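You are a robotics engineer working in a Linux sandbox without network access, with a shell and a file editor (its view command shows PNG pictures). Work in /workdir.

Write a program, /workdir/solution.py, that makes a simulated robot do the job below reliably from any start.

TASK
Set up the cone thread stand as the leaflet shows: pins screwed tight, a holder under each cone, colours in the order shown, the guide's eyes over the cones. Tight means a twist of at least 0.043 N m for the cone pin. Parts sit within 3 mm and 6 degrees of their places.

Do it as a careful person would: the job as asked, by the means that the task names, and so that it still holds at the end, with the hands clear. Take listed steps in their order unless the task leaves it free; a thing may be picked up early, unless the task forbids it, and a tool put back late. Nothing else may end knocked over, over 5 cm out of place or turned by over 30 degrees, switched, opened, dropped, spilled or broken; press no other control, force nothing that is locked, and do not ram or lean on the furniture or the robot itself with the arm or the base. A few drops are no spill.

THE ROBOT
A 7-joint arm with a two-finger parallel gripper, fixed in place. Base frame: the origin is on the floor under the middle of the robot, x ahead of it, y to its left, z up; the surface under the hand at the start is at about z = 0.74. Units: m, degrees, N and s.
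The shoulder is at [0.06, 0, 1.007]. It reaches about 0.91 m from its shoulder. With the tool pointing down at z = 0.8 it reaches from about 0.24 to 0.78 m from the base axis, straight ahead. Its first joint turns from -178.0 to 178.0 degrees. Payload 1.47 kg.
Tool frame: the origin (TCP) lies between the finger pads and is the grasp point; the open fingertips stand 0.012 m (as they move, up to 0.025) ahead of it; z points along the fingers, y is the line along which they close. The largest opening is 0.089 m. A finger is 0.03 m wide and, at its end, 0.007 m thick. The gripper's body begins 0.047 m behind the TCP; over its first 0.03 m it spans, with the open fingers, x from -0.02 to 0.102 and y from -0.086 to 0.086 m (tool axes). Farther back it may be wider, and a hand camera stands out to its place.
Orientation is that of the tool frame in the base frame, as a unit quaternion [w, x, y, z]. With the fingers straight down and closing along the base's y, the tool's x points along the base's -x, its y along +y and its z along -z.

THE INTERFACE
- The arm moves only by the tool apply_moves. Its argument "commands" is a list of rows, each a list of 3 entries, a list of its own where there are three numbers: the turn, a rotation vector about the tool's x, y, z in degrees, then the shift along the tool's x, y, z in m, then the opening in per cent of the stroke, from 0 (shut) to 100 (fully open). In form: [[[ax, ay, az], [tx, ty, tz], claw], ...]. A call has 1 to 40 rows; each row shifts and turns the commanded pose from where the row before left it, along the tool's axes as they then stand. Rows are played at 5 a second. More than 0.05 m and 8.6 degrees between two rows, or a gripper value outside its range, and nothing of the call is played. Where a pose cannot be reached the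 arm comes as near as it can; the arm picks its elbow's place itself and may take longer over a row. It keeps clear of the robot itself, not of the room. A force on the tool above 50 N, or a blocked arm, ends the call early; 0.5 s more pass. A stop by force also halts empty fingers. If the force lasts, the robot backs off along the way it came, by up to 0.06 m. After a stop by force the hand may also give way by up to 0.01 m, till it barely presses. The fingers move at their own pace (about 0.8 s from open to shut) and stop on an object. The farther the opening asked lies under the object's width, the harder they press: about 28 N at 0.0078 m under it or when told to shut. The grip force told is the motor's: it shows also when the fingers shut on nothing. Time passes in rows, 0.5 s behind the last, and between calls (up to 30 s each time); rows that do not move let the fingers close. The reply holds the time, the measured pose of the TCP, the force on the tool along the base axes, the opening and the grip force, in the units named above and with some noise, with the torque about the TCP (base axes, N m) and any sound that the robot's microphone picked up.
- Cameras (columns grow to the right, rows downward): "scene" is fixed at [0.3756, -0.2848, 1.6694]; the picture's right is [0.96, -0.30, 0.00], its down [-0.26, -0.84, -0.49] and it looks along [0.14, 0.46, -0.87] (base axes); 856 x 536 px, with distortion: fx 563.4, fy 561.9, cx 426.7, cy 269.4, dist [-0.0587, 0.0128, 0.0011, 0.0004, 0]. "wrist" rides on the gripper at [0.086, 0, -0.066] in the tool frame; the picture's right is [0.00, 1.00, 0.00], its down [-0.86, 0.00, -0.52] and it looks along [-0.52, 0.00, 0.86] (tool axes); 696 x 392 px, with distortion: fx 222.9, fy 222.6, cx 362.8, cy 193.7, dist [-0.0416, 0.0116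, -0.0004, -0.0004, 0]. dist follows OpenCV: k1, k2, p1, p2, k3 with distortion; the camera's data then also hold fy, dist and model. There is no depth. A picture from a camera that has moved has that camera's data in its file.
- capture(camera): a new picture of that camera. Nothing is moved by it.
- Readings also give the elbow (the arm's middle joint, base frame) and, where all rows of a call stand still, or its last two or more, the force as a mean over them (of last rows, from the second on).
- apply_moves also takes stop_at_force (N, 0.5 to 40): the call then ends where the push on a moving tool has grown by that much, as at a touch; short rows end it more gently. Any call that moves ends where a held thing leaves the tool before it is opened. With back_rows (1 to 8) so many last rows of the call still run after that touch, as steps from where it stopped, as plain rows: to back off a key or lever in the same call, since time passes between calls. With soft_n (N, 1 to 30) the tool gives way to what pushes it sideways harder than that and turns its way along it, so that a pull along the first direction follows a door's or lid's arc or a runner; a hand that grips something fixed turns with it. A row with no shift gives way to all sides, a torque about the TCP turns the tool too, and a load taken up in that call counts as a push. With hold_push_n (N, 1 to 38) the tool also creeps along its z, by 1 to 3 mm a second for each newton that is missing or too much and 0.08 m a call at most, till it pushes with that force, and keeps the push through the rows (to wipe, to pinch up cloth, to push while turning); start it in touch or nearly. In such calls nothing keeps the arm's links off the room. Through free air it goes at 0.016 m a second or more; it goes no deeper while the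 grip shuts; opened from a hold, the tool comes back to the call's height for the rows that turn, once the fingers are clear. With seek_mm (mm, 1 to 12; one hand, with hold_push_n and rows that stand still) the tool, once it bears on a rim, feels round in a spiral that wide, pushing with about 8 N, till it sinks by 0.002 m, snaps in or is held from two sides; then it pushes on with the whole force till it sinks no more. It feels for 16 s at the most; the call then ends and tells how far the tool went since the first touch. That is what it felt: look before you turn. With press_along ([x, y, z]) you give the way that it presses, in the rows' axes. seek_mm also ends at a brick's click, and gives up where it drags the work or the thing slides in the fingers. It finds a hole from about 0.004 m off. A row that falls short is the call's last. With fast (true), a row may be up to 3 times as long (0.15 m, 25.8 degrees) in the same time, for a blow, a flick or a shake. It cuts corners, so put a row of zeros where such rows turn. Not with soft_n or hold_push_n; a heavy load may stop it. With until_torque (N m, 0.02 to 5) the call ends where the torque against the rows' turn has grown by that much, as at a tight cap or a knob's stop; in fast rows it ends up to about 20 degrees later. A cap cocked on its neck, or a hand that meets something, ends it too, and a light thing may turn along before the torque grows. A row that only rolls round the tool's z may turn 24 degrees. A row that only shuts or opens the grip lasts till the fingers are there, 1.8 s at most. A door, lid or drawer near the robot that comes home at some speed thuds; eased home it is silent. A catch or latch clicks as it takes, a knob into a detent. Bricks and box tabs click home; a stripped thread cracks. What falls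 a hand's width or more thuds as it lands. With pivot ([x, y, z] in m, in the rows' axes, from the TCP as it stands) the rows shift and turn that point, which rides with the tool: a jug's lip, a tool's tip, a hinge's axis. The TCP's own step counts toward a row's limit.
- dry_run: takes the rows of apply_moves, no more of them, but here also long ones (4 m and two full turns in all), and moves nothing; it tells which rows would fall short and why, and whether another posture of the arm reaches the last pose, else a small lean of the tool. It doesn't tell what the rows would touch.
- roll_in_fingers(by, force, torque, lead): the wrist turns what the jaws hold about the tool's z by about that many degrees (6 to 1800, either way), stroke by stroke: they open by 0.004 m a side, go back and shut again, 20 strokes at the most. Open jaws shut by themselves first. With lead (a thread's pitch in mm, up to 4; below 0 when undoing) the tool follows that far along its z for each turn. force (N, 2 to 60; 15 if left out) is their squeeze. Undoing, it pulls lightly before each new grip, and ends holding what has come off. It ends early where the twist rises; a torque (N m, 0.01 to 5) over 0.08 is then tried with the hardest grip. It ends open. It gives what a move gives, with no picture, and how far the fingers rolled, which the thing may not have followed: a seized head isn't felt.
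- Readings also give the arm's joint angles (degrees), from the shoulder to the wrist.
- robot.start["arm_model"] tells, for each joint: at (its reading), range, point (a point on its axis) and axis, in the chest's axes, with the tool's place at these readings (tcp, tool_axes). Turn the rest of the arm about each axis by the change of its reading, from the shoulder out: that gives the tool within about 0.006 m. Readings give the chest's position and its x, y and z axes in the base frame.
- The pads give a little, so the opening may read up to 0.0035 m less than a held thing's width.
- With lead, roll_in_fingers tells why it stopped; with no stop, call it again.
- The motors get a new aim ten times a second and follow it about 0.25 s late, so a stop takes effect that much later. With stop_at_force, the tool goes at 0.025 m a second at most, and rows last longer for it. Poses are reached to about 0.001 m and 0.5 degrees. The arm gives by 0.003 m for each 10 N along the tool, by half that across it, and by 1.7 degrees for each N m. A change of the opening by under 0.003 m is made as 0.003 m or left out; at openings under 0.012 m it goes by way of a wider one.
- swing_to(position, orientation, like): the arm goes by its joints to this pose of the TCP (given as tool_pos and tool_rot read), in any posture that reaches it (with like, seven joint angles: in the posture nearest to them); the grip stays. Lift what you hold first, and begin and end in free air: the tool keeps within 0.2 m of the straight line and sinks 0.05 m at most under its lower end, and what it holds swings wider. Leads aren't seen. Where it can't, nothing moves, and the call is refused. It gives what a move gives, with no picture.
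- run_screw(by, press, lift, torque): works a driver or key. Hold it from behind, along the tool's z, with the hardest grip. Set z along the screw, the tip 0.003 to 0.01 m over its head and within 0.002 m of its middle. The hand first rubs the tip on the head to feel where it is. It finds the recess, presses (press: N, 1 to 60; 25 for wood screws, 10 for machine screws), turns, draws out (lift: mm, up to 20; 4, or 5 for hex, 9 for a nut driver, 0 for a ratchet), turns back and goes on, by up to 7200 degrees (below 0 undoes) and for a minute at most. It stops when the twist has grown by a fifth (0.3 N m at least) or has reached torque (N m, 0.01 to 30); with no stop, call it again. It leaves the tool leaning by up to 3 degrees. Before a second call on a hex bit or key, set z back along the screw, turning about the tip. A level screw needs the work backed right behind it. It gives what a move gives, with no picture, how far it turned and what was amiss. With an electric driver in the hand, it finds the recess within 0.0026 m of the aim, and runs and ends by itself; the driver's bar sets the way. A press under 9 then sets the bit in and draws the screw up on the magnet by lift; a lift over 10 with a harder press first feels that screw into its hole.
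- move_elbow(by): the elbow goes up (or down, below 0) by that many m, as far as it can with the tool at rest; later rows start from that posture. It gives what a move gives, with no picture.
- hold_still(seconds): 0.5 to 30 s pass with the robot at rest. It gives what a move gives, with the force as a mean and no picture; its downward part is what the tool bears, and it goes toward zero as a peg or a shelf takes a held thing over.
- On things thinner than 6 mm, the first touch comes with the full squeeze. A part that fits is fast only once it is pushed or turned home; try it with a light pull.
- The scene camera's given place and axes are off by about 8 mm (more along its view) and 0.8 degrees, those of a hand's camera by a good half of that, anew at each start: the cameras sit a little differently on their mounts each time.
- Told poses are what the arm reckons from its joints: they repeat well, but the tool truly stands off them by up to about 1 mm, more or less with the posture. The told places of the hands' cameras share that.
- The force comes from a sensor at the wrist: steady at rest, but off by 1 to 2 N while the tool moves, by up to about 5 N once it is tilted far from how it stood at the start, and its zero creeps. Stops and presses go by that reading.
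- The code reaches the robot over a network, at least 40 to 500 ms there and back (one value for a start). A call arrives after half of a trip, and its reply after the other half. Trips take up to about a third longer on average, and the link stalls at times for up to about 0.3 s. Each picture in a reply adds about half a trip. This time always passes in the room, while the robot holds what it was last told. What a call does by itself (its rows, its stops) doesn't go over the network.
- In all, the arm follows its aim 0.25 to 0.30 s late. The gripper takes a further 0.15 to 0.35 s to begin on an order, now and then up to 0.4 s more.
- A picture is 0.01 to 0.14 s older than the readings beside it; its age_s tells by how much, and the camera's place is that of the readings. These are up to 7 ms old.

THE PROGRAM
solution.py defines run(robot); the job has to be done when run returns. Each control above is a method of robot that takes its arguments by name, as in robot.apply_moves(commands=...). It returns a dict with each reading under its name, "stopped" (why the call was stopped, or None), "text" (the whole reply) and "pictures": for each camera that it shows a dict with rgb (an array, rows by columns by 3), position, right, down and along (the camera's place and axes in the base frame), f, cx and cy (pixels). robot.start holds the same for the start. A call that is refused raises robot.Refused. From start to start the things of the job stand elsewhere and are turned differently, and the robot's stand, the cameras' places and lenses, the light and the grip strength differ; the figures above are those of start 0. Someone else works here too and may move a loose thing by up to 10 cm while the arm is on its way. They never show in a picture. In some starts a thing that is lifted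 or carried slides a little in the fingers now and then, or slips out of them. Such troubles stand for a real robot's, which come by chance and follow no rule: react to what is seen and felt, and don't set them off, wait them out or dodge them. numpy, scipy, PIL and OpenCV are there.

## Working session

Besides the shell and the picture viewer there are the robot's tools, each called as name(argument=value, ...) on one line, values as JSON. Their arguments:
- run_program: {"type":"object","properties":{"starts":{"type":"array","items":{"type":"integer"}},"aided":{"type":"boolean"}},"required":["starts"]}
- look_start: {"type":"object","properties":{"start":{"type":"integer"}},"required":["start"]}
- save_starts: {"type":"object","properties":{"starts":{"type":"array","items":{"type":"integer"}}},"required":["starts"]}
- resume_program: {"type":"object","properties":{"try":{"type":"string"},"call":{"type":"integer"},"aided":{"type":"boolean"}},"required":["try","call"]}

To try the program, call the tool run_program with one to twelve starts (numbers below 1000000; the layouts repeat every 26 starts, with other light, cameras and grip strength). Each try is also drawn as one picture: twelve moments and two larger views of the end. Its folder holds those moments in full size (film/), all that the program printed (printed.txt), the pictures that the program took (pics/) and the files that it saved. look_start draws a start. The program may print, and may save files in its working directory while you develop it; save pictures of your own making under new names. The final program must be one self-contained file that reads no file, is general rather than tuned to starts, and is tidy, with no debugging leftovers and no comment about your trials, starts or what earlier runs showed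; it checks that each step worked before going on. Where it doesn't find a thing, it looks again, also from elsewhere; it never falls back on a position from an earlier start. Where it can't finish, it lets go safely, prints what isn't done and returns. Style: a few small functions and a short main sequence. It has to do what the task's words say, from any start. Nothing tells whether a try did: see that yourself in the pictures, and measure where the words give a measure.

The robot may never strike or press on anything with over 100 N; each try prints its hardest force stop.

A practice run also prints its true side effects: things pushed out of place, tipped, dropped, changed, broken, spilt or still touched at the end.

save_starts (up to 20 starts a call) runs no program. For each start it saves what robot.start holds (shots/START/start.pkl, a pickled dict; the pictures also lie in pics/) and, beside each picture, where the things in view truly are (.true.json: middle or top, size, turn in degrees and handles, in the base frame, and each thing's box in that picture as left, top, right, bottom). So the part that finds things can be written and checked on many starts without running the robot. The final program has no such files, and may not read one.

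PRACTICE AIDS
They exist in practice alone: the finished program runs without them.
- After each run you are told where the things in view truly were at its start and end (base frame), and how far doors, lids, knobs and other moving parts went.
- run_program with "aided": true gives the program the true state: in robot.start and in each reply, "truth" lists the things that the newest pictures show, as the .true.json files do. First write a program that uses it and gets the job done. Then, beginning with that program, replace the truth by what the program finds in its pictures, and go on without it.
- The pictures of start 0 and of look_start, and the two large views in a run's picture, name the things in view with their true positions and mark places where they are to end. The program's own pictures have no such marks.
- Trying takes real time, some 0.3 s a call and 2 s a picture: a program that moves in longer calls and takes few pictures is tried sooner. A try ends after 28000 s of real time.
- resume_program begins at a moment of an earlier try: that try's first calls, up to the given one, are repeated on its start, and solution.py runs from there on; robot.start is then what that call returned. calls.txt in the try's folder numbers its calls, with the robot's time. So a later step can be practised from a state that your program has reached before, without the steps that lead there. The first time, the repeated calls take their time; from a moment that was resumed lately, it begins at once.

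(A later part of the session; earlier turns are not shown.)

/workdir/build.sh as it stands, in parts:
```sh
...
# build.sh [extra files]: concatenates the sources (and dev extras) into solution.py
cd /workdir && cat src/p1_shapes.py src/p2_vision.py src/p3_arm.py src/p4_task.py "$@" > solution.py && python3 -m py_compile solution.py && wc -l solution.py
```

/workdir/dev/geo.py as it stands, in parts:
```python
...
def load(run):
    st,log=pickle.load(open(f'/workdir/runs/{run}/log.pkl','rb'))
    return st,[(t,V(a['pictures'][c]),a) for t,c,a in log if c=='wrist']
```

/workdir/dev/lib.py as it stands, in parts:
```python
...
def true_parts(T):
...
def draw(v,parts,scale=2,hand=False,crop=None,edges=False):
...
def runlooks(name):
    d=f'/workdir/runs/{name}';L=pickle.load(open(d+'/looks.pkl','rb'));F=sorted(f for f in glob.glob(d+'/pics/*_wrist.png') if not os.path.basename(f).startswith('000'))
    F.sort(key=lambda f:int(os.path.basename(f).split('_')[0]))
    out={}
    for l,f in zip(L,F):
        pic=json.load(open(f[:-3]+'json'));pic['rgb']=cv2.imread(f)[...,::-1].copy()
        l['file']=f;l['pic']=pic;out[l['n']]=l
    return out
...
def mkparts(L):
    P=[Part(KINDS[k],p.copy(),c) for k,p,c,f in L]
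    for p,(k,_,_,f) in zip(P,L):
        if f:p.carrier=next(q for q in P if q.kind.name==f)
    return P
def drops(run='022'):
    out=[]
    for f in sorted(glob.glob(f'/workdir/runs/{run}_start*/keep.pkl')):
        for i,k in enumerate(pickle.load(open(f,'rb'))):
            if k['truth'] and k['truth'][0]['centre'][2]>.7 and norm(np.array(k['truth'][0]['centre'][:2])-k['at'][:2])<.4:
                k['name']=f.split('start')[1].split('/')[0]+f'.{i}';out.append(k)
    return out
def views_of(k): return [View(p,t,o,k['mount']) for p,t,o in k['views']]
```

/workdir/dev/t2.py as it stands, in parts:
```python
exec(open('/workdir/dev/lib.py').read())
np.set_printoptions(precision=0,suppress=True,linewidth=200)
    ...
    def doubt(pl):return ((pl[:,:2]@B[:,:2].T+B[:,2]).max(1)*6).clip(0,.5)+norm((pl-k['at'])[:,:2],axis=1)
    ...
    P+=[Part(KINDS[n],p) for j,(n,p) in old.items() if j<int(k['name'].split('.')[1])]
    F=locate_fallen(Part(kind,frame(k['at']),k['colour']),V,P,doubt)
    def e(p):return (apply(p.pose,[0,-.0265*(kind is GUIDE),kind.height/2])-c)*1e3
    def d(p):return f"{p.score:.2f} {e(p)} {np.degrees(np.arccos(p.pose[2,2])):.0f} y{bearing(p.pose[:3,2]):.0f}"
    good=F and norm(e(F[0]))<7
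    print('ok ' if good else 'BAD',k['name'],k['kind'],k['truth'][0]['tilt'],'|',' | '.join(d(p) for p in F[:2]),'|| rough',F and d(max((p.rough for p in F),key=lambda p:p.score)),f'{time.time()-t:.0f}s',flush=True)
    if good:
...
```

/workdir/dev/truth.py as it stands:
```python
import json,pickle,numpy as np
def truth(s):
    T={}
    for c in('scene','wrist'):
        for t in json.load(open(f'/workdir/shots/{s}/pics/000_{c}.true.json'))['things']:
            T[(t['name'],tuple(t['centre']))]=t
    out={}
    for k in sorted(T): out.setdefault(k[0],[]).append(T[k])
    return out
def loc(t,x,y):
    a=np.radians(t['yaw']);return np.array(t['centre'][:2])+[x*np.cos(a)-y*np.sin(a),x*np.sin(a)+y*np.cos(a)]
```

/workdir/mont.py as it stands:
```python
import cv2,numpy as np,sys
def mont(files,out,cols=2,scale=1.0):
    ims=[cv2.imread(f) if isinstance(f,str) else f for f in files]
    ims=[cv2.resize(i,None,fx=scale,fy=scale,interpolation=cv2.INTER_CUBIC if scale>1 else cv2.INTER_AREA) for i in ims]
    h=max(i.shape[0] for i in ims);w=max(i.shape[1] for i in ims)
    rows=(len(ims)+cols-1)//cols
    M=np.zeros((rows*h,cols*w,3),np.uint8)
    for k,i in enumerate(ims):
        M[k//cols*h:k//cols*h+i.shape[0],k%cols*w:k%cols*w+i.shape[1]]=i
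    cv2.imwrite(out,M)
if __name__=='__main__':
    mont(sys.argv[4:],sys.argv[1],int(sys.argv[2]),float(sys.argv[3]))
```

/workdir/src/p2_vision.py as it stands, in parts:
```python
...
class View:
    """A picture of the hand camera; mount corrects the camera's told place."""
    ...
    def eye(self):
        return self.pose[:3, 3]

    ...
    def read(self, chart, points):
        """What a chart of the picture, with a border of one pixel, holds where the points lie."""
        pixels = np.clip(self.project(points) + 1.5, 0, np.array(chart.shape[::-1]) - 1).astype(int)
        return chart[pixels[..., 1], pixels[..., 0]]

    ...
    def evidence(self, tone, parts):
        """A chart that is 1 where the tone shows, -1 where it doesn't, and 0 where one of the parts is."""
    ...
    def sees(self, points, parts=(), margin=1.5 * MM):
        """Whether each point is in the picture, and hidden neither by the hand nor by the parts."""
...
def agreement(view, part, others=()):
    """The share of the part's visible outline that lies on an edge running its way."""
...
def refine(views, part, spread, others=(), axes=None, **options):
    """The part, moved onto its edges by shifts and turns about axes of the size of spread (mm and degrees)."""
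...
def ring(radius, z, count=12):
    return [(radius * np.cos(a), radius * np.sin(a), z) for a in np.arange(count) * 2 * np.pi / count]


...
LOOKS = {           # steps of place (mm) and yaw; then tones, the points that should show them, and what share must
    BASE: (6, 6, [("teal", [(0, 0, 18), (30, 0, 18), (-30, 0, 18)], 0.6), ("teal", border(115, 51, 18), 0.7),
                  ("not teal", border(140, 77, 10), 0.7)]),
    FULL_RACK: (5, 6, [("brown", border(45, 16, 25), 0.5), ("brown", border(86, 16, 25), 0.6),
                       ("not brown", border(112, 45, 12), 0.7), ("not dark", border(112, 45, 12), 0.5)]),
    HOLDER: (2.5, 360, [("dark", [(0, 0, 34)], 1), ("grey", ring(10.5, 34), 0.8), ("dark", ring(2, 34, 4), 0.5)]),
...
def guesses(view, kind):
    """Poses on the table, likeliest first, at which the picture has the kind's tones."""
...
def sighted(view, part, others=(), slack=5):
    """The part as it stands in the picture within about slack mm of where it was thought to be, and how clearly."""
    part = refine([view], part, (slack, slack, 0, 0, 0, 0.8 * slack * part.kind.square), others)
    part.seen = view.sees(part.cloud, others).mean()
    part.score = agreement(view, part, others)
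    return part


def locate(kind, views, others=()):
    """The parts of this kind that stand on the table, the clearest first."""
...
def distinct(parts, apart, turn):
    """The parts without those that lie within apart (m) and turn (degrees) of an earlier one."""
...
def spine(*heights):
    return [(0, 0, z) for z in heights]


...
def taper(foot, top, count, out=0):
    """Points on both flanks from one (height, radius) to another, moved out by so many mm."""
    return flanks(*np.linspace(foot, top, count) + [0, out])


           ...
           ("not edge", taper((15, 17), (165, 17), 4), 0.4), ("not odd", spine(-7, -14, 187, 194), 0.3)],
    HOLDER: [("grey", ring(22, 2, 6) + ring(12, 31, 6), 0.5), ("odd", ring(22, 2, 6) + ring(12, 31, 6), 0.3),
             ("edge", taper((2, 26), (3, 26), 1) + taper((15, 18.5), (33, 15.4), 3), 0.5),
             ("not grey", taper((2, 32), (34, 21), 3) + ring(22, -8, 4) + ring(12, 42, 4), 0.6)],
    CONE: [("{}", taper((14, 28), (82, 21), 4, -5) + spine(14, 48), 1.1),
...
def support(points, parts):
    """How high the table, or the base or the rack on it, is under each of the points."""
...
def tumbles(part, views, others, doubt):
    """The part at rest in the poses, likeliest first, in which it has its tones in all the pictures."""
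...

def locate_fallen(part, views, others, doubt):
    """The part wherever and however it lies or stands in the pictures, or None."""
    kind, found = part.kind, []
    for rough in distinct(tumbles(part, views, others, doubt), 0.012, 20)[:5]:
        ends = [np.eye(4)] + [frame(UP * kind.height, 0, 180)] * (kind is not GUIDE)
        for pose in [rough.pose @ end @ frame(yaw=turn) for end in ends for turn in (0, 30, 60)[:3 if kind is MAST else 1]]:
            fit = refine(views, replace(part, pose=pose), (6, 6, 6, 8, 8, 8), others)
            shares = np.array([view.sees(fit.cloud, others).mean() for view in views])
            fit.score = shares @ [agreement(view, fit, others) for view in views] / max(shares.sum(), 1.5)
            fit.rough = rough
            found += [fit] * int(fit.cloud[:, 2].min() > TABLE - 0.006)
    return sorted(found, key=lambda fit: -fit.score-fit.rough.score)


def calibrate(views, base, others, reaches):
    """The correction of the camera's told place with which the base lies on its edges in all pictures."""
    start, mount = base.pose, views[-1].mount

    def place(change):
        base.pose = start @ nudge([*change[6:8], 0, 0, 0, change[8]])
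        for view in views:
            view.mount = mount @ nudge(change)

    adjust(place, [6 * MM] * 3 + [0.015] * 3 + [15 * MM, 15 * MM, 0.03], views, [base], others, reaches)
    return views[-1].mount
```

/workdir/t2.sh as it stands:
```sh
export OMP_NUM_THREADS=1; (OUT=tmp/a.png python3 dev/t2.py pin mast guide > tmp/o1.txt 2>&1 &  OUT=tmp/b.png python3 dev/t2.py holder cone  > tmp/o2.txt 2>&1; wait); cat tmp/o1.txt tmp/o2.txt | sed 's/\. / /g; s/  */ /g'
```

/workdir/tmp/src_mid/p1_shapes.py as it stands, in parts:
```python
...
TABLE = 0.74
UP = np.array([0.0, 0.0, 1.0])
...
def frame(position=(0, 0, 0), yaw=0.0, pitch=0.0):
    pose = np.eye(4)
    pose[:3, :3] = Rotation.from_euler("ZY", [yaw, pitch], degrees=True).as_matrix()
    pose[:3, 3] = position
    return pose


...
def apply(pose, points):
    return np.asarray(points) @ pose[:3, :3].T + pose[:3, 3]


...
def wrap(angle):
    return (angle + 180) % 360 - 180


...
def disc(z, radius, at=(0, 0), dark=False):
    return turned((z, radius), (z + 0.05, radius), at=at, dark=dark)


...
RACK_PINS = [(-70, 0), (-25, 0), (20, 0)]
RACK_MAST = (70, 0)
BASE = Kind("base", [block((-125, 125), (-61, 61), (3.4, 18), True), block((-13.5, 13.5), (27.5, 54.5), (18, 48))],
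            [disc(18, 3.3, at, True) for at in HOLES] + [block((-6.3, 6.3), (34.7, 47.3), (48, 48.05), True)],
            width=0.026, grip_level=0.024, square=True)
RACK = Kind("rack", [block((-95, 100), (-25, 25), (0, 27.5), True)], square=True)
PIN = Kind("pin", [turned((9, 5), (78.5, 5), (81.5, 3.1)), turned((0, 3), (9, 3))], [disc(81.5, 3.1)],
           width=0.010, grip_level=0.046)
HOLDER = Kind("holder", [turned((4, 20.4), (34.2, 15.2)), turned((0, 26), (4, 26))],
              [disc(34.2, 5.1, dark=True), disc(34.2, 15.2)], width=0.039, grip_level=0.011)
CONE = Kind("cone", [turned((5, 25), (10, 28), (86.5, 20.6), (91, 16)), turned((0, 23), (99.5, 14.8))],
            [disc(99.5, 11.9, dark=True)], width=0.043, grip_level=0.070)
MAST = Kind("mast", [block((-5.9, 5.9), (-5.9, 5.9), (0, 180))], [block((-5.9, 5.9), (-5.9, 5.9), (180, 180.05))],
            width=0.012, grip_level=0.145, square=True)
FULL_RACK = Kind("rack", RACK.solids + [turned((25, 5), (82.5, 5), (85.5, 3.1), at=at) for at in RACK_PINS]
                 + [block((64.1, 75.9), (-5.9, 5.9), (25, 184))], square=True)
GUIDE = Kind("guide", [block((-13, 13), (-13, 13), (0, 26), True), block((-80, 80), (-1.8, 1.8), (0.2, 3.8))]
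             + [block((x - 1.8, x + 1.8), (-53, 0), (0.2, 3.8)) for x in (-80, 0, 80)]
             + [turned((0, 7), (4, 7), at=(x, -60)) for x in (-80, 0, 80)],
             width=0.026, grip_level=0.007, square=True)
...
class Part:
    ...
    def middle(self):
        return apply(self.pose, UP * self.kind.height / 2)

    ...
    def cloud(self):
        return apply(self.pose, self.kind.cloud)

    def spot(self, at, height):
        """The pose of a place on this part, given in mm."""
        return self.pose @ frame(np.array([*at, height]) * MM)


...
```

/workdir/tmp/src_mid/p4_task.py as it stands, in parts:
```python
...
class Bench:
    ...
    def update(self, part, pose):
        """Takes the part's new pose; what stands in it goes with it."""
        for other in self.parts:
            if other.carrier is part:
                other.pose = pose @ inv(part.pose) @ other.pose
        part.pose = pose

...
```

```bash
cd /workdir && python3 - <<'E'
s=open('src/p2_vision.py').read()
s=s.replace('''("not grey", taper((2, 32), (34, 21), 3) + ring(22, -8, 4) + ring(12, 42, 4), 0.6)],''','''("not grey", taper((2, 32), (34, 21), 3) + ring(22, -8, 4) + ring(12, 42, 4), 0.6), ("dark", spine(0, 34), 0.3)],''')
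s=s.replace('''HOLDER: [("grey", ring(22, 2, 6) + ring(12, 31, 6), 0.5), ("odd", ring(22, 2, 6) + ring(12, 31, 6), 0.3),''','''HOLDER: [("odd", ring(22, 2, 6) + ring(12, 31, 6), 0.4), ("grey", ring(22, 2, 6) + ring(12, 31, 6), 0.4),''')
a=s.index('def locate_fallen');b=s.index('def calibrate(')
s=s[:a]+'''def locate_fallen(part, views, others, doubt, expected=()):
    """The likeliest pose of the part, however it lies or stands, with a score; doubt(places) lowers that."""
    kind, rough = part.kind, distinct(tumbles(part, views, others, doubt), 0.015, 20)[:4]
    found = [replace(fit, score=0.4 * fit.score) for fit in rough if kind is PIN]      # a lying pin's outline is faint
    turns = [frame(yaw=turn) for turn in (0, 30, 60)[:3 if kind is MAST else 1]]
    ends = [np.eye(4)] + [frame(UP * kind.height, 0, 180)] * (kind in (HOLDER, CONE))
    poses = [fit.pose @ end @ turn for fit in rough if kind is not PIN for end in ends for turn in turns]
    poses += [frame(fit.middle - UP * kind.height / 2) for fit in rough if kind in (HOLDER, CONE)]
    for pose in poses + list(expected):
        fit = refine(views, replace(part, pose=pose), (6, 6, 6, 8, 8, 8), others, frame(apply(pose, UP * kind.height / 2)))
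        shares = np.array([view.sees(fit.cloud, others).mean() for view in views])
        fit.score = shares @ [agreement(view, fit, others) for view in views] / max(shares.sum(), 1.5)
        fit.score -= 0.2 * doubt(fit.middle[None])[0] + 20 * max(0.0, TABLE - 0.003 - fit.cloud[:, 2].min())
        found.append(fit)
    return sorted(found, key=lambda fit: -fit.score)


'''+s[b:]
open('src/p2_vision.py','w').write(s)
s=open('src/p1_shapes.py').read()
s=s.replace('[disc(34.2, 5.1, dark=True), disc(34.2, 15.2)]','[disc(34.2, 5.1, dark=True), disc(34.2, 15.2), disc(-0.1, 5.1, dark=True)]')
open('src/p1_shapes.py','w').write(s)
s=open('dev/t2.py').read()
s=s.replace("V,P,doubt)","V,P,doubt,[frame([*k['at'][:2],support(k['at'][None],P)[0]],k['truth'][0]['yaw']+3)]+[p.pose for p in (locate(kind,V,P) if kind in LOOKS else []) if p.colour==k['colour'] and all(norm(p.position-q.position)>.02 for q in P)])")
s=s.replace("""' | '.join(d(p) for p in F[:2]),'|| rough',F and d(max((p.rough for p in F),key=lambda p:p.score))""","""' | '.join(d(p) for p in distinct(F,.02,180)[:2])""")
open('dev/t2.py','w').write(s)
E
sh t2.sh
```

```text
ok 11.5 guide 90 | 0.68 [1 1 2.] 90 y-56 | -0.00 [ -1 -18 -22.] 1 y-138 6s
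ok 12.0 guide 8 | 0.75 [ 0 -0 1.] 9 y93 7s
ok 14.4 guide 17 | 0.63 [-1 0 0.] 19 y101 | 0.35 [ -0 -6 -20.] 163 y-86 6s
ok 16.4 guide 0 | 0.68 [ 1 -2 -0.] 1 y-134 | 0.03 [ 1 -2 -22.] 178 y-150 5s
ok 17.4 guide 7 | 0.58 [ 0 -0 1.] 8 y101 | 0.24 [ 1 -3 -21.] 172 y-65 6s
ok 8.3 guide 0 | 0.61 [-0 1 -0.] 1 y-133 | -0.02 [ 3 -58 -0.] 2 y128 6s
BAD 11.0 mast 99 | 0.18 [ 27 -53 -13.] 88 y132 | 0.05 [-46 -34 88.] 1 y115 3s
ok 12.3 mast 0 | 0.70 [-0 -1 0.] 0 y-53 | 0.50 [-31 57 -69.] 90 y-0 2s
ok 14.3 mast 90 | 0.88 [-1 -0 -1.] 90 y2 | 0.11 [-72 -3 85.] 2 y-11 2s
ok 16.6 mast 90 | 0.81 [-0 -2 0.] 90 y-89 | 0.05 [-18 61 88.] 3 y-123 2s
ok 17.1 mast 90 | 0.75 [-1 0 -0.] 90 y17 | 0.08 [ 73 -70 116.] 3 y50 3s
ok 8.4 mast 0 | 0.73 [-1 -0 1.] 0 y63 | 0.44 [ -21 -141 -99.] 94 y30 2s
ok 11.2 pin 90 | 0.44 [0 1 1.] 92 y17 | 0.24 [20 9 4.] 97 y-160 2s
ok 12.1 pin 90 | 0.73 [-0 -0 2.] 94 y164 | 0.24 [ 30 -10 44.] 4 y-16 1s
ok 14.1 pin 90 | 0.68 [0 1 1.] 92 y38 | 0.08 [-26 -13 58.] 6 y90 1s
ok 16.0 pin 90 | 0.59 [-0 -3 -1.] 91 y53 | 0.18 [-95 81 64.] 10 y41 1s
ok 16.3 pin 90 | 0.71 [-1 -1 1.] 87 y-165 | 0.08 [35 8 43.] 2 y-9 1s
ok 17.2 pin 90 | 0.73 [-0 -0 1.] 86 y10 | 0.14 [-31 -3 35.] 11 y142 1s
ok 8.1 pin 90 | 0.61 [-2 2 2.] 86 y-99 | 0.02 [94 40 37.] 2 y28 1s
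ok 11.3 cone 0 | 0.30 [-0 1 -5.] 1 y65 | -0.18 [ 2 3 -25.] 169 y65 3s
ok 11.4 cone 95 | 0.69 [-0 1 1.] 95 y-115 | -0.21 [26 56 8.] 4 y115 2s
ok 12.4 cone 95 | 0.69 [ 0 -0 1.] 94 y7 | 0.16 [-81 13 34.] 3 y-144 2s
BAD 16.1 cone 95 | 0.06 [-419 467 18.] 62 y-52 | 0.06 [-365 132 24.] 8 y-139 3s
BAD 16.2 cone 0 | 0.77 [ 39 55 -23.] 97 y3 | 0.00 [28 56 8.] 2 y-10 3s
ok 17.0 cone 95 | 0.65 [-0 1 -0.] 93 y162 | 0.09 [-2 3 25.] 4 y119 3s
ok 8.2 cone 0 | 0.93 [-0 -1 2.] 0 y155 | 0.39 [ 0 3 -21.] 175 y82 3s
ok 12.2 holder 0 | 0.65 [-0 0 1.] 1 y52 | 0.08 [186 106 1.] 3 y131 3s
BAD 14.0 holder 106 | 0.14 [171 333 2.] 26 y-143 | -0.09 [ 59 123 -3.] 0 y12 2s
ok 14.5 holder 108 | 0.25 [ 2 -4 -2.] 121 y89 | 0.12 [38 -7 -0.] 20 y138 3s
ok 16.5 holder 0 | 0.79 [-0 -2 -0.] 0 y71 | 0.20 [-138 -227 11.] 72 y-87 3s
ok 17.3 holder 27 | 0.74 [ 0 -0 1.] 27 y-51 | -0.27 [-22 -35 -21.] 11 y79 3s
ok 8.0 holder 0 | 0.86 [-0 -0 2.] 0 y54 | 0.05 [142 -89 -10.] 40 y179 3s
```

```bash
cd /workdir && cat > dev/t3.py <<'E'
exec(open('/workdir/dev/lib.py').read())
rows=[]
for k in drops():
    if k['name'] in sys.argv[2:]:
        c=np.array(k['truth'][0]['centre']);P=mkparts(k['parts']);r=[]
        for v in views_of(k)[:4:int(os.environ.get('S',2))]:
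            r.append(draw(v,[],2,crop=(c,60)))
            for tone in sys.argv[1].split(','):
                w=View.__new__(View);w.__dict__.update(v.__dict__);w.rgb=np.repeat((v.evidence(tone,P)[1:-1,1:-1,None]+1)*.6,3,2);r.append(draw(w,[],2,crop=(c,60)))
        rows.append(np.hstack(r))
cv2.imwrite('tmp/a.png',np.vstack(rows))
E
python3 dev/t3.py odd,grey,edge 14.0 14.5 12.2 11.0 11.3
```

```text
(no output)
```

View /workdir/tmp/a.png

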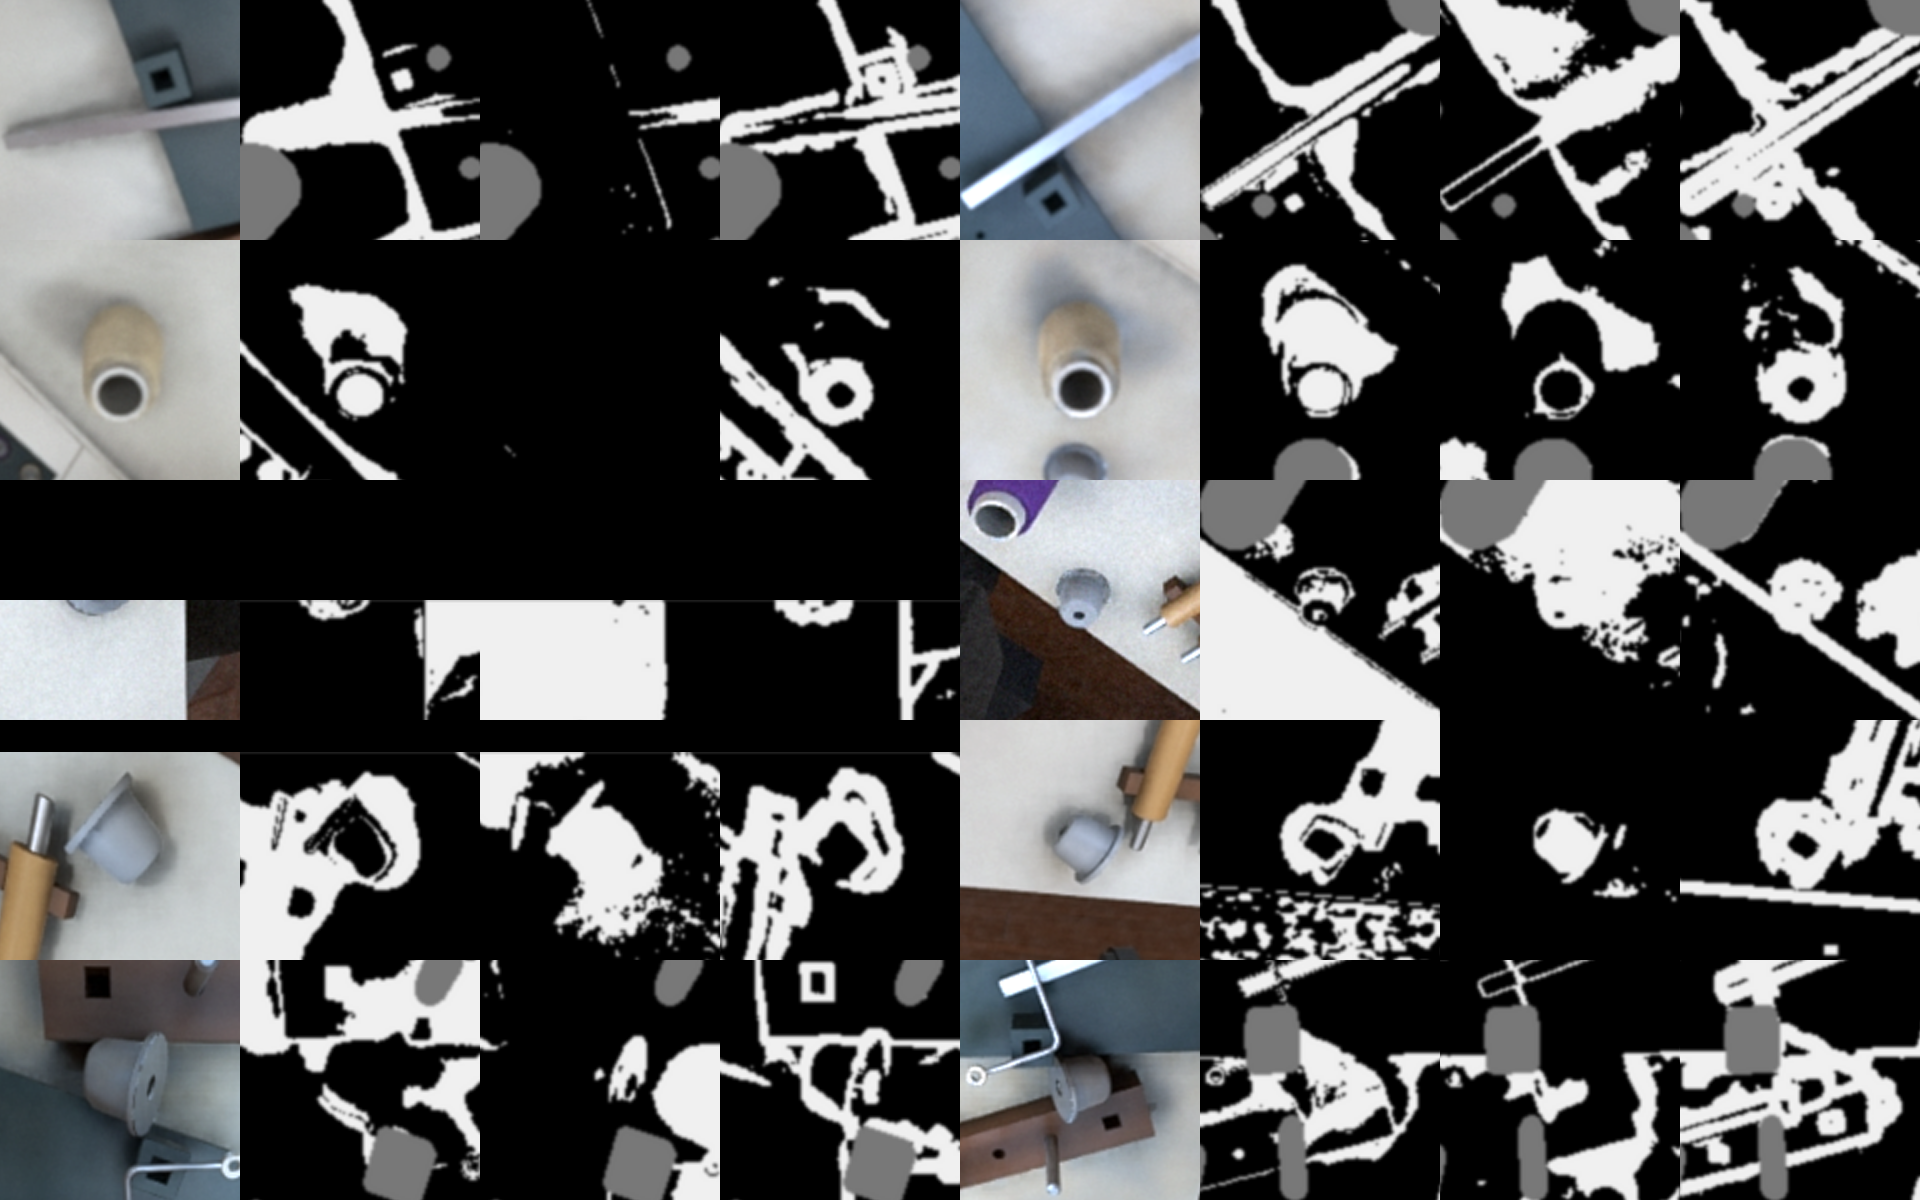

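```bash
cd /workdir && cat > dev/t5.py <<'E'
exec(open('/workdir/dev/lib.py').read())
for k in drops():
    if k['name'].startswith('11.'):
        V=views_of(k);P=mkparts(k['parts']);t=[t for t in k['all'] if t['name']=='cone stand base'][:1]
        print(k['name'],P[0].position,round(P[0].yaw),[(x['centre'],x['yaw']) for x in t],[(p.position,round(p.yaw),round(p.score,2)) for p in locate(BASE,V)],[[(round(sighted(v,Part(BASE,g),slack=8).score,2)) for g in guesses(v,BASE)] for v in V])
k=drops()[0];cv2.imwrite('tmp/a.png',np.vstack([np.hstack([draw(v,mkparts(k['parts']),1) for v in views_of(k)[i:i+2]]) for i in (0,2)]))
E
python3 dev/t5.py
```

```text
11.0 [0.345 0.372 0.74 ] 131 [([0.345, 0.371, 0.764], -49.0)] [(array([0.345, 0.372, 0.74 ]), -49, np.float64(1.22))] [[np.float64(0.29), np.float64(0.61), np.float64(0.26), np.float64(0.24), np.float64(0.29), np.float64(0.34)], [np.float64(0.0), np.float64(0.71), np.float64(0.0), np.float64(0.28), np.float64(0.0), np.float64(0.0), np.float64(0.09), np.float64(0.25)], [np.float64(0.0), np.float64(0.45), np.float64(0.19), np.float64(0.32), np.float64(0.0), np.float64(0.25), np.float64(0.12), np.float64(0.0)], [np.float64(0.0), np.float64(0.64), np.float64(0.0), np.float64(0.62), np.float64(0.0), np.float64(0.15), np.float64(0.0), np.float64(0.0)]]
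11.2 [0.345 0.372 0.74 ] 131 [([0.345, 0.371, 0.764], -49.0)] [(array([0.345, 0.372, 0.74 ]), -49, np.float64(1.62))] [[], [np.float64(0.0), np.float64(0.71), np.float64(0.0), np.float64(0.22), np.float64(0.0), np.float64(0.15)], [np.float64(0.37), np.float64(0.65), np.float64(0.27), np.float64(0.3), np.float64(0.35), np.float64(0.65), np.float64(0.28), np.float64(0.3)], [np.float64(0.0), np.float64(0.83), np.float64(0.0), np.float64(0.83), np.float64(0.0), np.float64(0.16), np.float64(0.0), np.float64(0.13)]]
11.3 [0.345 0.372 0.74 ] 131 [([0.345, 0.371, 0.764], -49.0)] [(array([0.344, 0.373, 0.74 ]), -49, np.float64(1.46))] [[np.float64(0.0), np.float64(0.76), np.float64(0.0), np.float64(0.76), np.float64(0.0), np.float64(0.0), np.float64(0.0), np.float64(0.19)], [np.float64(0.0), np.float64(0.75), np.float64(0.0), np.float64(0.73), np.float64(0.07), np.float64(0.73), np.float64(0.18), np.float64(0.1)], [np.float64(0.0), np.float64(0.68), np.float64(0.14), np.float64(0.19), np.float64(0.0), np.float64(0.68), np.float64(0.08), np.float64(0.19)], []]
11.4 [0.345 0.372 0.74 ] 131 [([0.345, 0.371, 0.764], -49.0)] [(array([0.344, 0.373, 0.74 ]), -49, np.float64(1.33))] [[np.float64(0.0), np.float64(0.74), np.float64(0.0), np.float64(0.74), np.float64(0.0), np.float64(0.1), np.float64(0.09), np.float64(0.24)], [np.float64(0.0), np.float64(0.77), np.float64(0.0), np.float64(0.28), np.float64(0.0), np.float64(0.0), np.float64(0.0), np.float64(0.77)], [], []]
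11.5 [0.345 0.372 0.74 ] 131 [([0.345, 0.371, 0.764], -49.0)] [(array([0.345, 0.372, 0.74 ]), -49, np.float64(0.66))] [[], [np.float64(0.12), np.float64(0.52), np.float64(0.12), np.float64(0.15), np.float64(0.08), np.float64(0.23), np.float64(0.17), np.float64(0.19)], [np.float64(0.17), np.float64(0.32), np.float64(0.17), np.float64(0.31), np.float64(0.17), np.float64(0.33)], [np.float64(0.0), np.float64(0.66), np.float64(0.0), np.float64(0.66), np.float64(0.0), np.float64(0.2), np.float64(0.0), np.float64(0.66)]]
```

View /workdir/tmp/a.png

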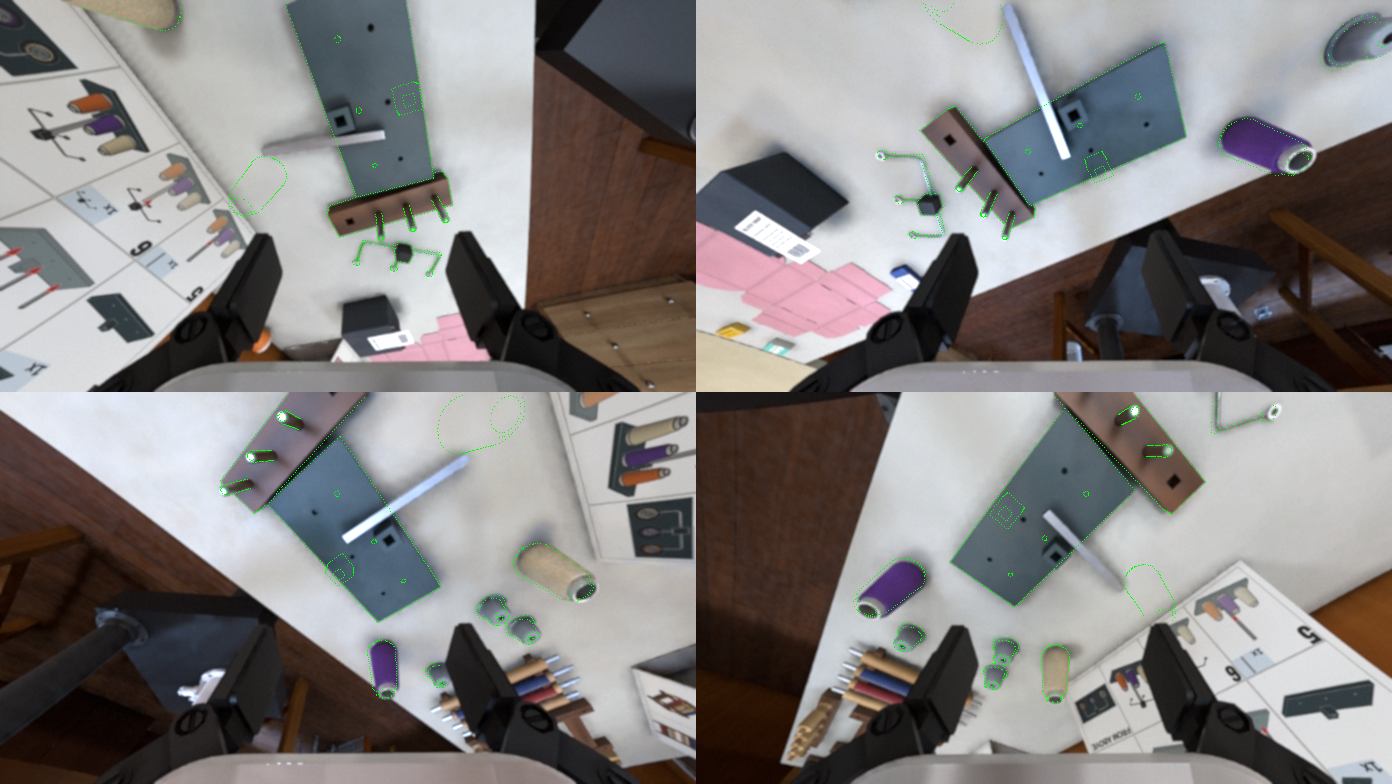

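```bash
cd /workdir; cat dev/t1.py | head -40; ls runs | tr '\n' ' '; ls runs/022_start11 runs/022_start11/pics | head -40; cat runs/022_start11/pics/002_wrist.json; ls shots/11 shots/11/pics
```

```text
exec(open('/workdir/dev/lib.py').read())
def survey_views(name):
    d=f'/workdir/runs/{name}';F=sorted((f for f in glob.glob(d+'/pics/*_wrist.png') if not os.path.basename(f).startswith('000')),key=lambda f:int(os.path.basename(f).split('_')[0]))[:9]
    V=[]
    for f in F:
        pic=json.load(open(f[:-3]+'json'));pic['rgb']=cv2.imread(f)[...,::-1].copy()
        v=View(pic,np.eye(4),.0887,np.eye(4));v.tool=v.told@inv(CAM);V.append(v)
    return V
l=next(iter(runlooks('018_start3').values()));CAM=inv(l['tool'])@View(l['pic'],l['tool'],0,np.eye(4)).told
def offline_survey(name):
    views=survey_views(name);base=locate(BASE,views[:5])[0]
    calibrate(views[-4:],base,[],(20,14,10,6,4,3));calibrate(views,base,[],(4,3,2));P=[base]
    for found in locate(FULL_RACK,views,P)[:1]:
        rack=Part(RACK,found.pose);P+=[rack,Part(MAST,rack.spot(RACK_MAST,4),carrier=rack)]+[Part(PIN,rack.spot(at,4),carrier=rack) for at in RACK_PINS]
    for kind,count in ((CONE,3),(HOLDER,3),(GUIDE,1)):P+=locate(kind,views,P)[:count]
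    return views,P
if __name__=='__main__':
  ims=[];out={}
  for name in sys.argv[1:]:
    V,P=offline_survey(name);t=time.time();T=Table(V,P);print(name,len(P),time.time()-t)
    out[int(name.split('start')[1])]=(T.margins,[(p.kind.name,p.pose,p.colour,p.carrier and p.carrier.kind.name) for p in P])
    im=cv2.applyColorMap(np.uint8(np.clip(T.margins*2000,0,255)),cv2.COLORMAP_VIRIDIS);im[T.margins==0]=0
    for p in P:
        at=np.rint((p.cloud[:,:2]-T.CORNER)/T.CELL).astype(int);im[at[:,0],at[:,1]]=(0,0,255)
    ims.append(cv2.resize(im[::-1,::-1],None,fx=2,fy=2,interpolation=0))
  pickle.dump(out,open('tmp/tables.pkl','wb'))
  while len(ims)%4:ims.append(ims[0]*0)
  cv2.imwrite('tmp/a.png',np.vstack([np.hstack(ims[i:i+4]) for i in range(0,len(ims),4)]))
002_start1 004_start0 005_start0 006_start0 007_start0 008_start0 009_start0 010_start0 011_start1 011_start14 011_start2 011_start21 011_start3 011_start9 012_start0 012_start6 013_start1 013_start10 013_start2 013_start4 013_start5 013_start6 013_start7 013_start9 014_start7 015_start7 016_start10 017_start21 018_start14 018_start3 019_start3 020_start3 021_start11 021_start12 021_start13 021_start14 021_start3 021_start8 022_start11 022_start12 022_start14 022_start16 022_start17 022_start8 runs/022_start11:
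calls.txt
film
film.png
held.pkl
keep.pkl
log.txt
pics
printed.txt
solution.py

runs/022_start11/pics:
000_scene.json
000_scene.png
000_wrist.json
000_wrist.png
005_wrist.json
005_wrist.png
008_wrist.json
008_wrist.png
010_wrist.json
010_wrist.png
013_wrist.json
013_wrist.png
015_wrist.json
015_wrist.png
018_wrist.json
018_wrist.png
020_wrist.json
020_wrist.png
023_wrist.json
023_wrist.png
026_wrist.json
026_wrist.png
029_wrist.json
029_wrist.png
037_wrist.json
037_wrist.png
039_wrist.json
039_wrist.png
shots/11:
pics
start.pkl

shots/11/pics:
000_scene.json
000_scene.png
000_scene.true.json
000_wrist.json
000_wrist.png
000_wrist.true.jsoncat: runs/022_start11/pics/002_wrist.json: No such file or directory
```

```bash
cd /workdir && cat > dev/t1.py <<'E'
exec(open('/workdir/dev/lib.py').read())
l=next(iter(runlooks('018_start3').values()));CAM=inv(l['tool'])@View(l['pic'],l['tool'],0,np.eye(4)).told
def run_views(name,n=9):
    d=f'/workdir/runs/{name}';F=sorted((f for f in glob.glob(d+'/pics/*_wrist.png') if not os.path.basename(f).startswith('000')),key=lambda f:int(os.path.basename(f).split('_')[0]))[:n]
    V=[]
    for f in F:
        pic=json.load(open(f[:-3]+'json'));pic['rgb']=cv2.imread(f)[...,::-1].copy()
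        v=View(pic,np.eye(4),.0887,np.eye(4));v.tool=v.told@inv(CAM);V.append(v)
    return V
def truth_of(name):
    s=int(name.split('start')[1])%26;T={}
    for f in glob.glob(f'/workdir/shots/{s}/pics/*.true.json'):
        j=json.load(open(f));j=j if isinstance(j,list) else next(v for v in j.values() if isinstance(v,list) and v and isinstance(v[0],dict))
        for t in j:T[t['name'],tuple(t['centre'])]=t
    return true_parts(T.values())
if __name__=='__main__':
  np.set_printoptions(precision=2,suppress=True,linewidth=200)
  for name in sys.argv[1:]:
    V=run_views(name);T=truth_of(name);t=time.time()
    def err(p):
        q=min([q for q in T if q.kind.name==p.kind.name],key=lambda q:norm(q.position-p.position),default=None)
        if not q:return '?'
        e=norm(q.position-p.position);a=abs(wrap(q.yaw-p.yaw))*p.kind.square
        return ('' if e<.012 and a<8 else f'X{e*1e3:.0f}/{a:.0f}:')+f'{p.score:.2f}'+p.colour[:1]
    B=locate(BASE,V[:5]);base=B[0];r=[f'base {err(base)}']
    calibrate(V[-4:],base,[],(20,14,10,6,4,3));calibrate(V,base,[],(4,3,2));P=[base]
    r.append(f'ag {np.mean([agreement(v,base) for v in V[5:]]):.2f} flip {np.mean([agreement(v,replace(base,pose=base.pose@frame(yaw=180))) for v in V[5:]]):.2f}')
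    F=locate(FULL_RACK,V,P);r.append('rack '+' '.join(map(err,F)))
    for found in F[:1]:
        rack=Part(RACK,found.pose);P+=[rack,Part(MAST,rack.spot(RACK_MAST,4),carrier=rack)]+[Part(PIN,rack.spot(at,4),carrier=rack) for at in RACK_PINS]
    for kind,count in ((CONE,3),(HOLDER,3),(GUIDE,1)):
        F=locate(kind,V,P);P+=F[:count];r.append(kind.name+' '+' '.join(map(err,F)))
    print(name,' | '.join(r),f'{time.time()-t:.0f}s',flush=True)
E
cat > t1.sh <<'E'
export OMP_NUM_THREADS=1; (python3 dev/t1.py 013_start1 013_start10 013_start2 013_start4 013_start5 013_start6 013_start7 013_start9 017_start21 > tmp/o1.txt 2>&1 &  python3 dev/t1.py 018_start14 018_start3 021_start13 022_start11 022_start12 022_start16 022_start17 022_start8 012_start0 > tmp/o2.txt 2>&1; wait); cat tmp/o1.txt tmp/o2.txt
E
sh t1.sh
```

```text
013_start1 base X16/1:0.93 | ag 0.84 flip 0.19 | rack 3.68 X44/0:0.83 X51/179:0.56 | cone 3.53o 2.38p 2.11c | holder 3.49 2.58 1.56 | guide 1.75 19s
013_start10 base 1.37 | ag 0.80 flip 0.15 | rack 3.54 X50/180:0.38 X45/0:0.34 | cone 3.49o 2.93p 2.52c | holder 3.83 2.33 2.32 | guide 1.94 20s
013_start2 base 0.83 | ag 0.76 flip 0.03 | rack 2.71 | cone 3.21o 1.62p 1.36c | holder 3.47 3.39 2.56 | guide 0.98 16s
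013_start4 base 1.41 | ag 0.76 flip 0.32 | rack 3.48 X49/1:0.49 | cone 2.42p 2.36o 1.42c | holder 3.47 3.01 2.12 | guide 2.22 17s
013_start5 base 2.32 | ag 0.82 flip 0.10 | rack 3.26 X51/180:0.39 | cone 3.38p 2.98o 2.02c | holder 2.38 2.11 2.02 | guide 1.91 18s
013_start6 base 1.55 | ag 0.82 flip 0.00 | rack 3.01 X49/180:0.53 | cone 3.28o 2.80c 2.51p | holder 3.33 2.49 2.39 | guide 1.46 17s
013_start7 base 0.56 | ag 0.83 flip 0.09 | rack 3.62 X50/180:0.78 X44/0:0.35 | cone 2.67o 2.49p 1.94c | holder 3.57 2.34 2.25 | guide 1.34 20s
013_start9 base 1.73 | ag 0.72 flip 0.38 | rack 3.26 | cone 3.05p 2.52o 1.63c | holder 4.45 3.44 1.74 | guide 1.41 18s
Traceback (most recent call last):
  File "/workdir/dev/t1.py", line 25, in <module>
    B=locate(BASE,V[:5]);base=B[0];r=[f'base {err(base)}']
                              ~^^^
IndexError: list index out of range
018_start14 base 2.12 | ag 0.84 flip 0.21 | rack 3.41 X51/180:0.88 | cone 2.30o 1.94p 1.27c | holder 3.10 2.44 0.97 | guide 1.40 20s
018_start3 base 2.33 | ag 0.85 flip 0.20 | rack 3.84 X45/0:0.89 X44/0:0.60 | cone 3.97p 2.85o 2.70c | holder 2.81 2.57 2.27 | guide 1.85 21s
021_start13 base 2.26 | ag 0.83 flip 0.22 | rack 3.61 X51/180:0.82 X44/0:0.56 | cone 3.88o 2.14p 1.57c | holder 2.87 2.27 2.15 | guide 1.92 20s
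022_start11 base X7/179:0.07 | ag 0.07 flip 0.65 | rack 2.62 | cone 3.40o 2.55p 0.95c | holder 3.16 2.95 2.03 | guide 1.12 18s
022_start12 base 1.14 | ag 0.83 flip 0.39 | rack 3.66 X50/180:0.83 X44/0:0.83 | cone 3.83o 2.99p 1.57c | holder 3.87 2.92 2.11 | guide 1.57 19s
022_start16 base 1.85 | ag 0.82 flip 0.03 | rack 3.15 X44/0:0.49 X49/0:0.22 | cone 4.11o 3.23p 1.51c | holder 3.52 2.85 2.49 | guide 1.21 19s
022_start17 base 1.65 | ag 0.86 flip 0.10 | rack 4.08 X50/180:0.85 X45/0:0.70 | cone 3.83o 2.61p 1.29c | holder 3.42 2.91 2.49 | guide 1.57 20s
022_start8 base 2.13 | ag 0.87 flip 0.03 | rack 3.47 X51/180:1.09 X43/0:1.00 | cone 3.32o 2.88p 1.85c | holder 2.86 2.52 2.44 | guide 2.02 21s
012_start0 base 1.56 | ag 0.86 flip 0.36 | rack 3.66 X51/179:0.84 X44/0:0.66 | cone 3.69p 2.55o 1.92c | holder 3.44 3.38 2.17 | guide 1.33 17s
```

```bash
cd /workdir && python3 - <<'E'
import pickle
s=pickle.load(open('shots/0/start.pkl','rb'))
m=s['arm_model']
for j in (m['joints'] if 'joints' in m else m): print(j)
print({k:v for k,v in m.items() if k!='joints'} if isinstance(m,dict) else '')
E
grep -h "left the" runs/018_start3/log.txt | cut -c1-330; grep -A3 -h "left the" runs/018_start14/log.txt | cut -c1-230; cat dev/p2.py | head -30
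```

```text
at
range
point
axis
slides
tcp
tool_axes
{'at': [36.34, -6.79, 0.11, 105.38, 0.01, 81.35, -143.58], 'range': [[-175.0, 175.0], [-116.0, 118.0], [-175.0, 175.0], [-3.0, 181.0], [-175.0, 175.0], [-95.0, 178.0], [-175.0, 175.0]], 'point': [[0.06, 0.0, 0.0], [0.06, 0.0, 0.0], [0.0321, -0.0205, 0.2909], [0.074, 0.0105, 0.2972], [0.3558, 0.2186, 0.3226], [0.3558, 0.2186, 0.3226], [0.417, 0.2638, 0.2257]], 'axis': [[0.0, 0.0, 1.0], [-0.5926, 0.8055, 0.0], [-0.0952, -0.07, 0.993], [-0.5942, 0.8043, -0.0002], [0.7953, 0.5875, -0.1494], [-0.5941, 0.8044, 0.0], [0.0008, 0.0005, -1.0]], 'slides': [False, False, False, False, False, False, False], 'tcp': [0.4171, 0.2638, 0.0759], 'tool_axes': [[-1.0, -0.0005, -0.0008], [-0.0005, 1.0, 0.0005], [0.0008, 0.0005, -1.0]]}
 726.3 #349     . apply 6  [426.3 361.4 888.5] h45.0 t-0.2 F [ 0.6 -0.3  0.2] M0.020 w33.2 g0 J3 23 J7 5 stopped in row 6: the held thing left the tool; the commanded pose is now the measured one {'stopped in row 6': 'the held thing left the tool; the commanded pose is now the measured one'}
 689.2 #338     . apply 23  [ 635.9  187.5 1064.2] h18.1 t-0.1 F [0.6 0.9 0.1] M0.010 w24.5 g2 J3 8 J7 2 stopped in row 15: the held thing left the tool; the commanded pose is now the measured one {'heard': 'thud', 'stopped in row
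 692.9 #338   !! TROUBLE the hand didn't get to its place
 692.9 #338  aim .
 692.9 #339     . apply 9  [661.  298.1 941.3] h26.7 t0.2 F [0.8 0.4 0.5] M0.000 w0.0 g23 J3 10 J7 3  
from lib import *
from truth import truth
for s in map(int,sys.argv[1:]):
    P=true_parts([t for l in truth(s).values() for t in l]);b=[p for p in P if p.kind is BASE][0]
    for k,ats in((PIN,HOLES),(HOLDER,HOLES),(CONE,HOLES),(MAST,[SOCKET])):
        for p,at in zip([p for p in P if p.kind is k],ats):p.pose=b.spot(at,SEATS[k][0])
    g=[p for p in P if p.kind is GUIDE][0];cl=np.vstack([p.cloud for p in P if p is not g]);goal=b.spot(SOCKET,178)
    def feas(pose,rise): return {(t,ti) for t in range(0,360,90) for ti in TILTS if strain(grip_pose(Part(GUIDE,pose),t,ti),rise,.054,cl)<np.inf}
    A=feas(g.pose,RISE);B=feas(goal,.038)
    M=[feas(goal@frame(yaw=y),RISE) for y in(90,180,270)]
    mid=g.spot((0,-26),0)
    Tn=[feas(mid@frame(yaw=y)@frame([0,.026,0]),RISE) for y in range(30,360,30)]
    print(s,f'r{norm((g.position-SHOULDER)[:2]):.2f} R{norm((goal[:3,3]-SHOULDER)[:2]):.2f}',sorted(A&B),'| mast',[int(bool(A&m)and bool(B&m)) for m in M],'| turn',[int(bool(A&m)and bool(B&m)) for m in Tn])
    if len(A&B)<2:print('    A',sorted(A),'B',sorted(B))
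```

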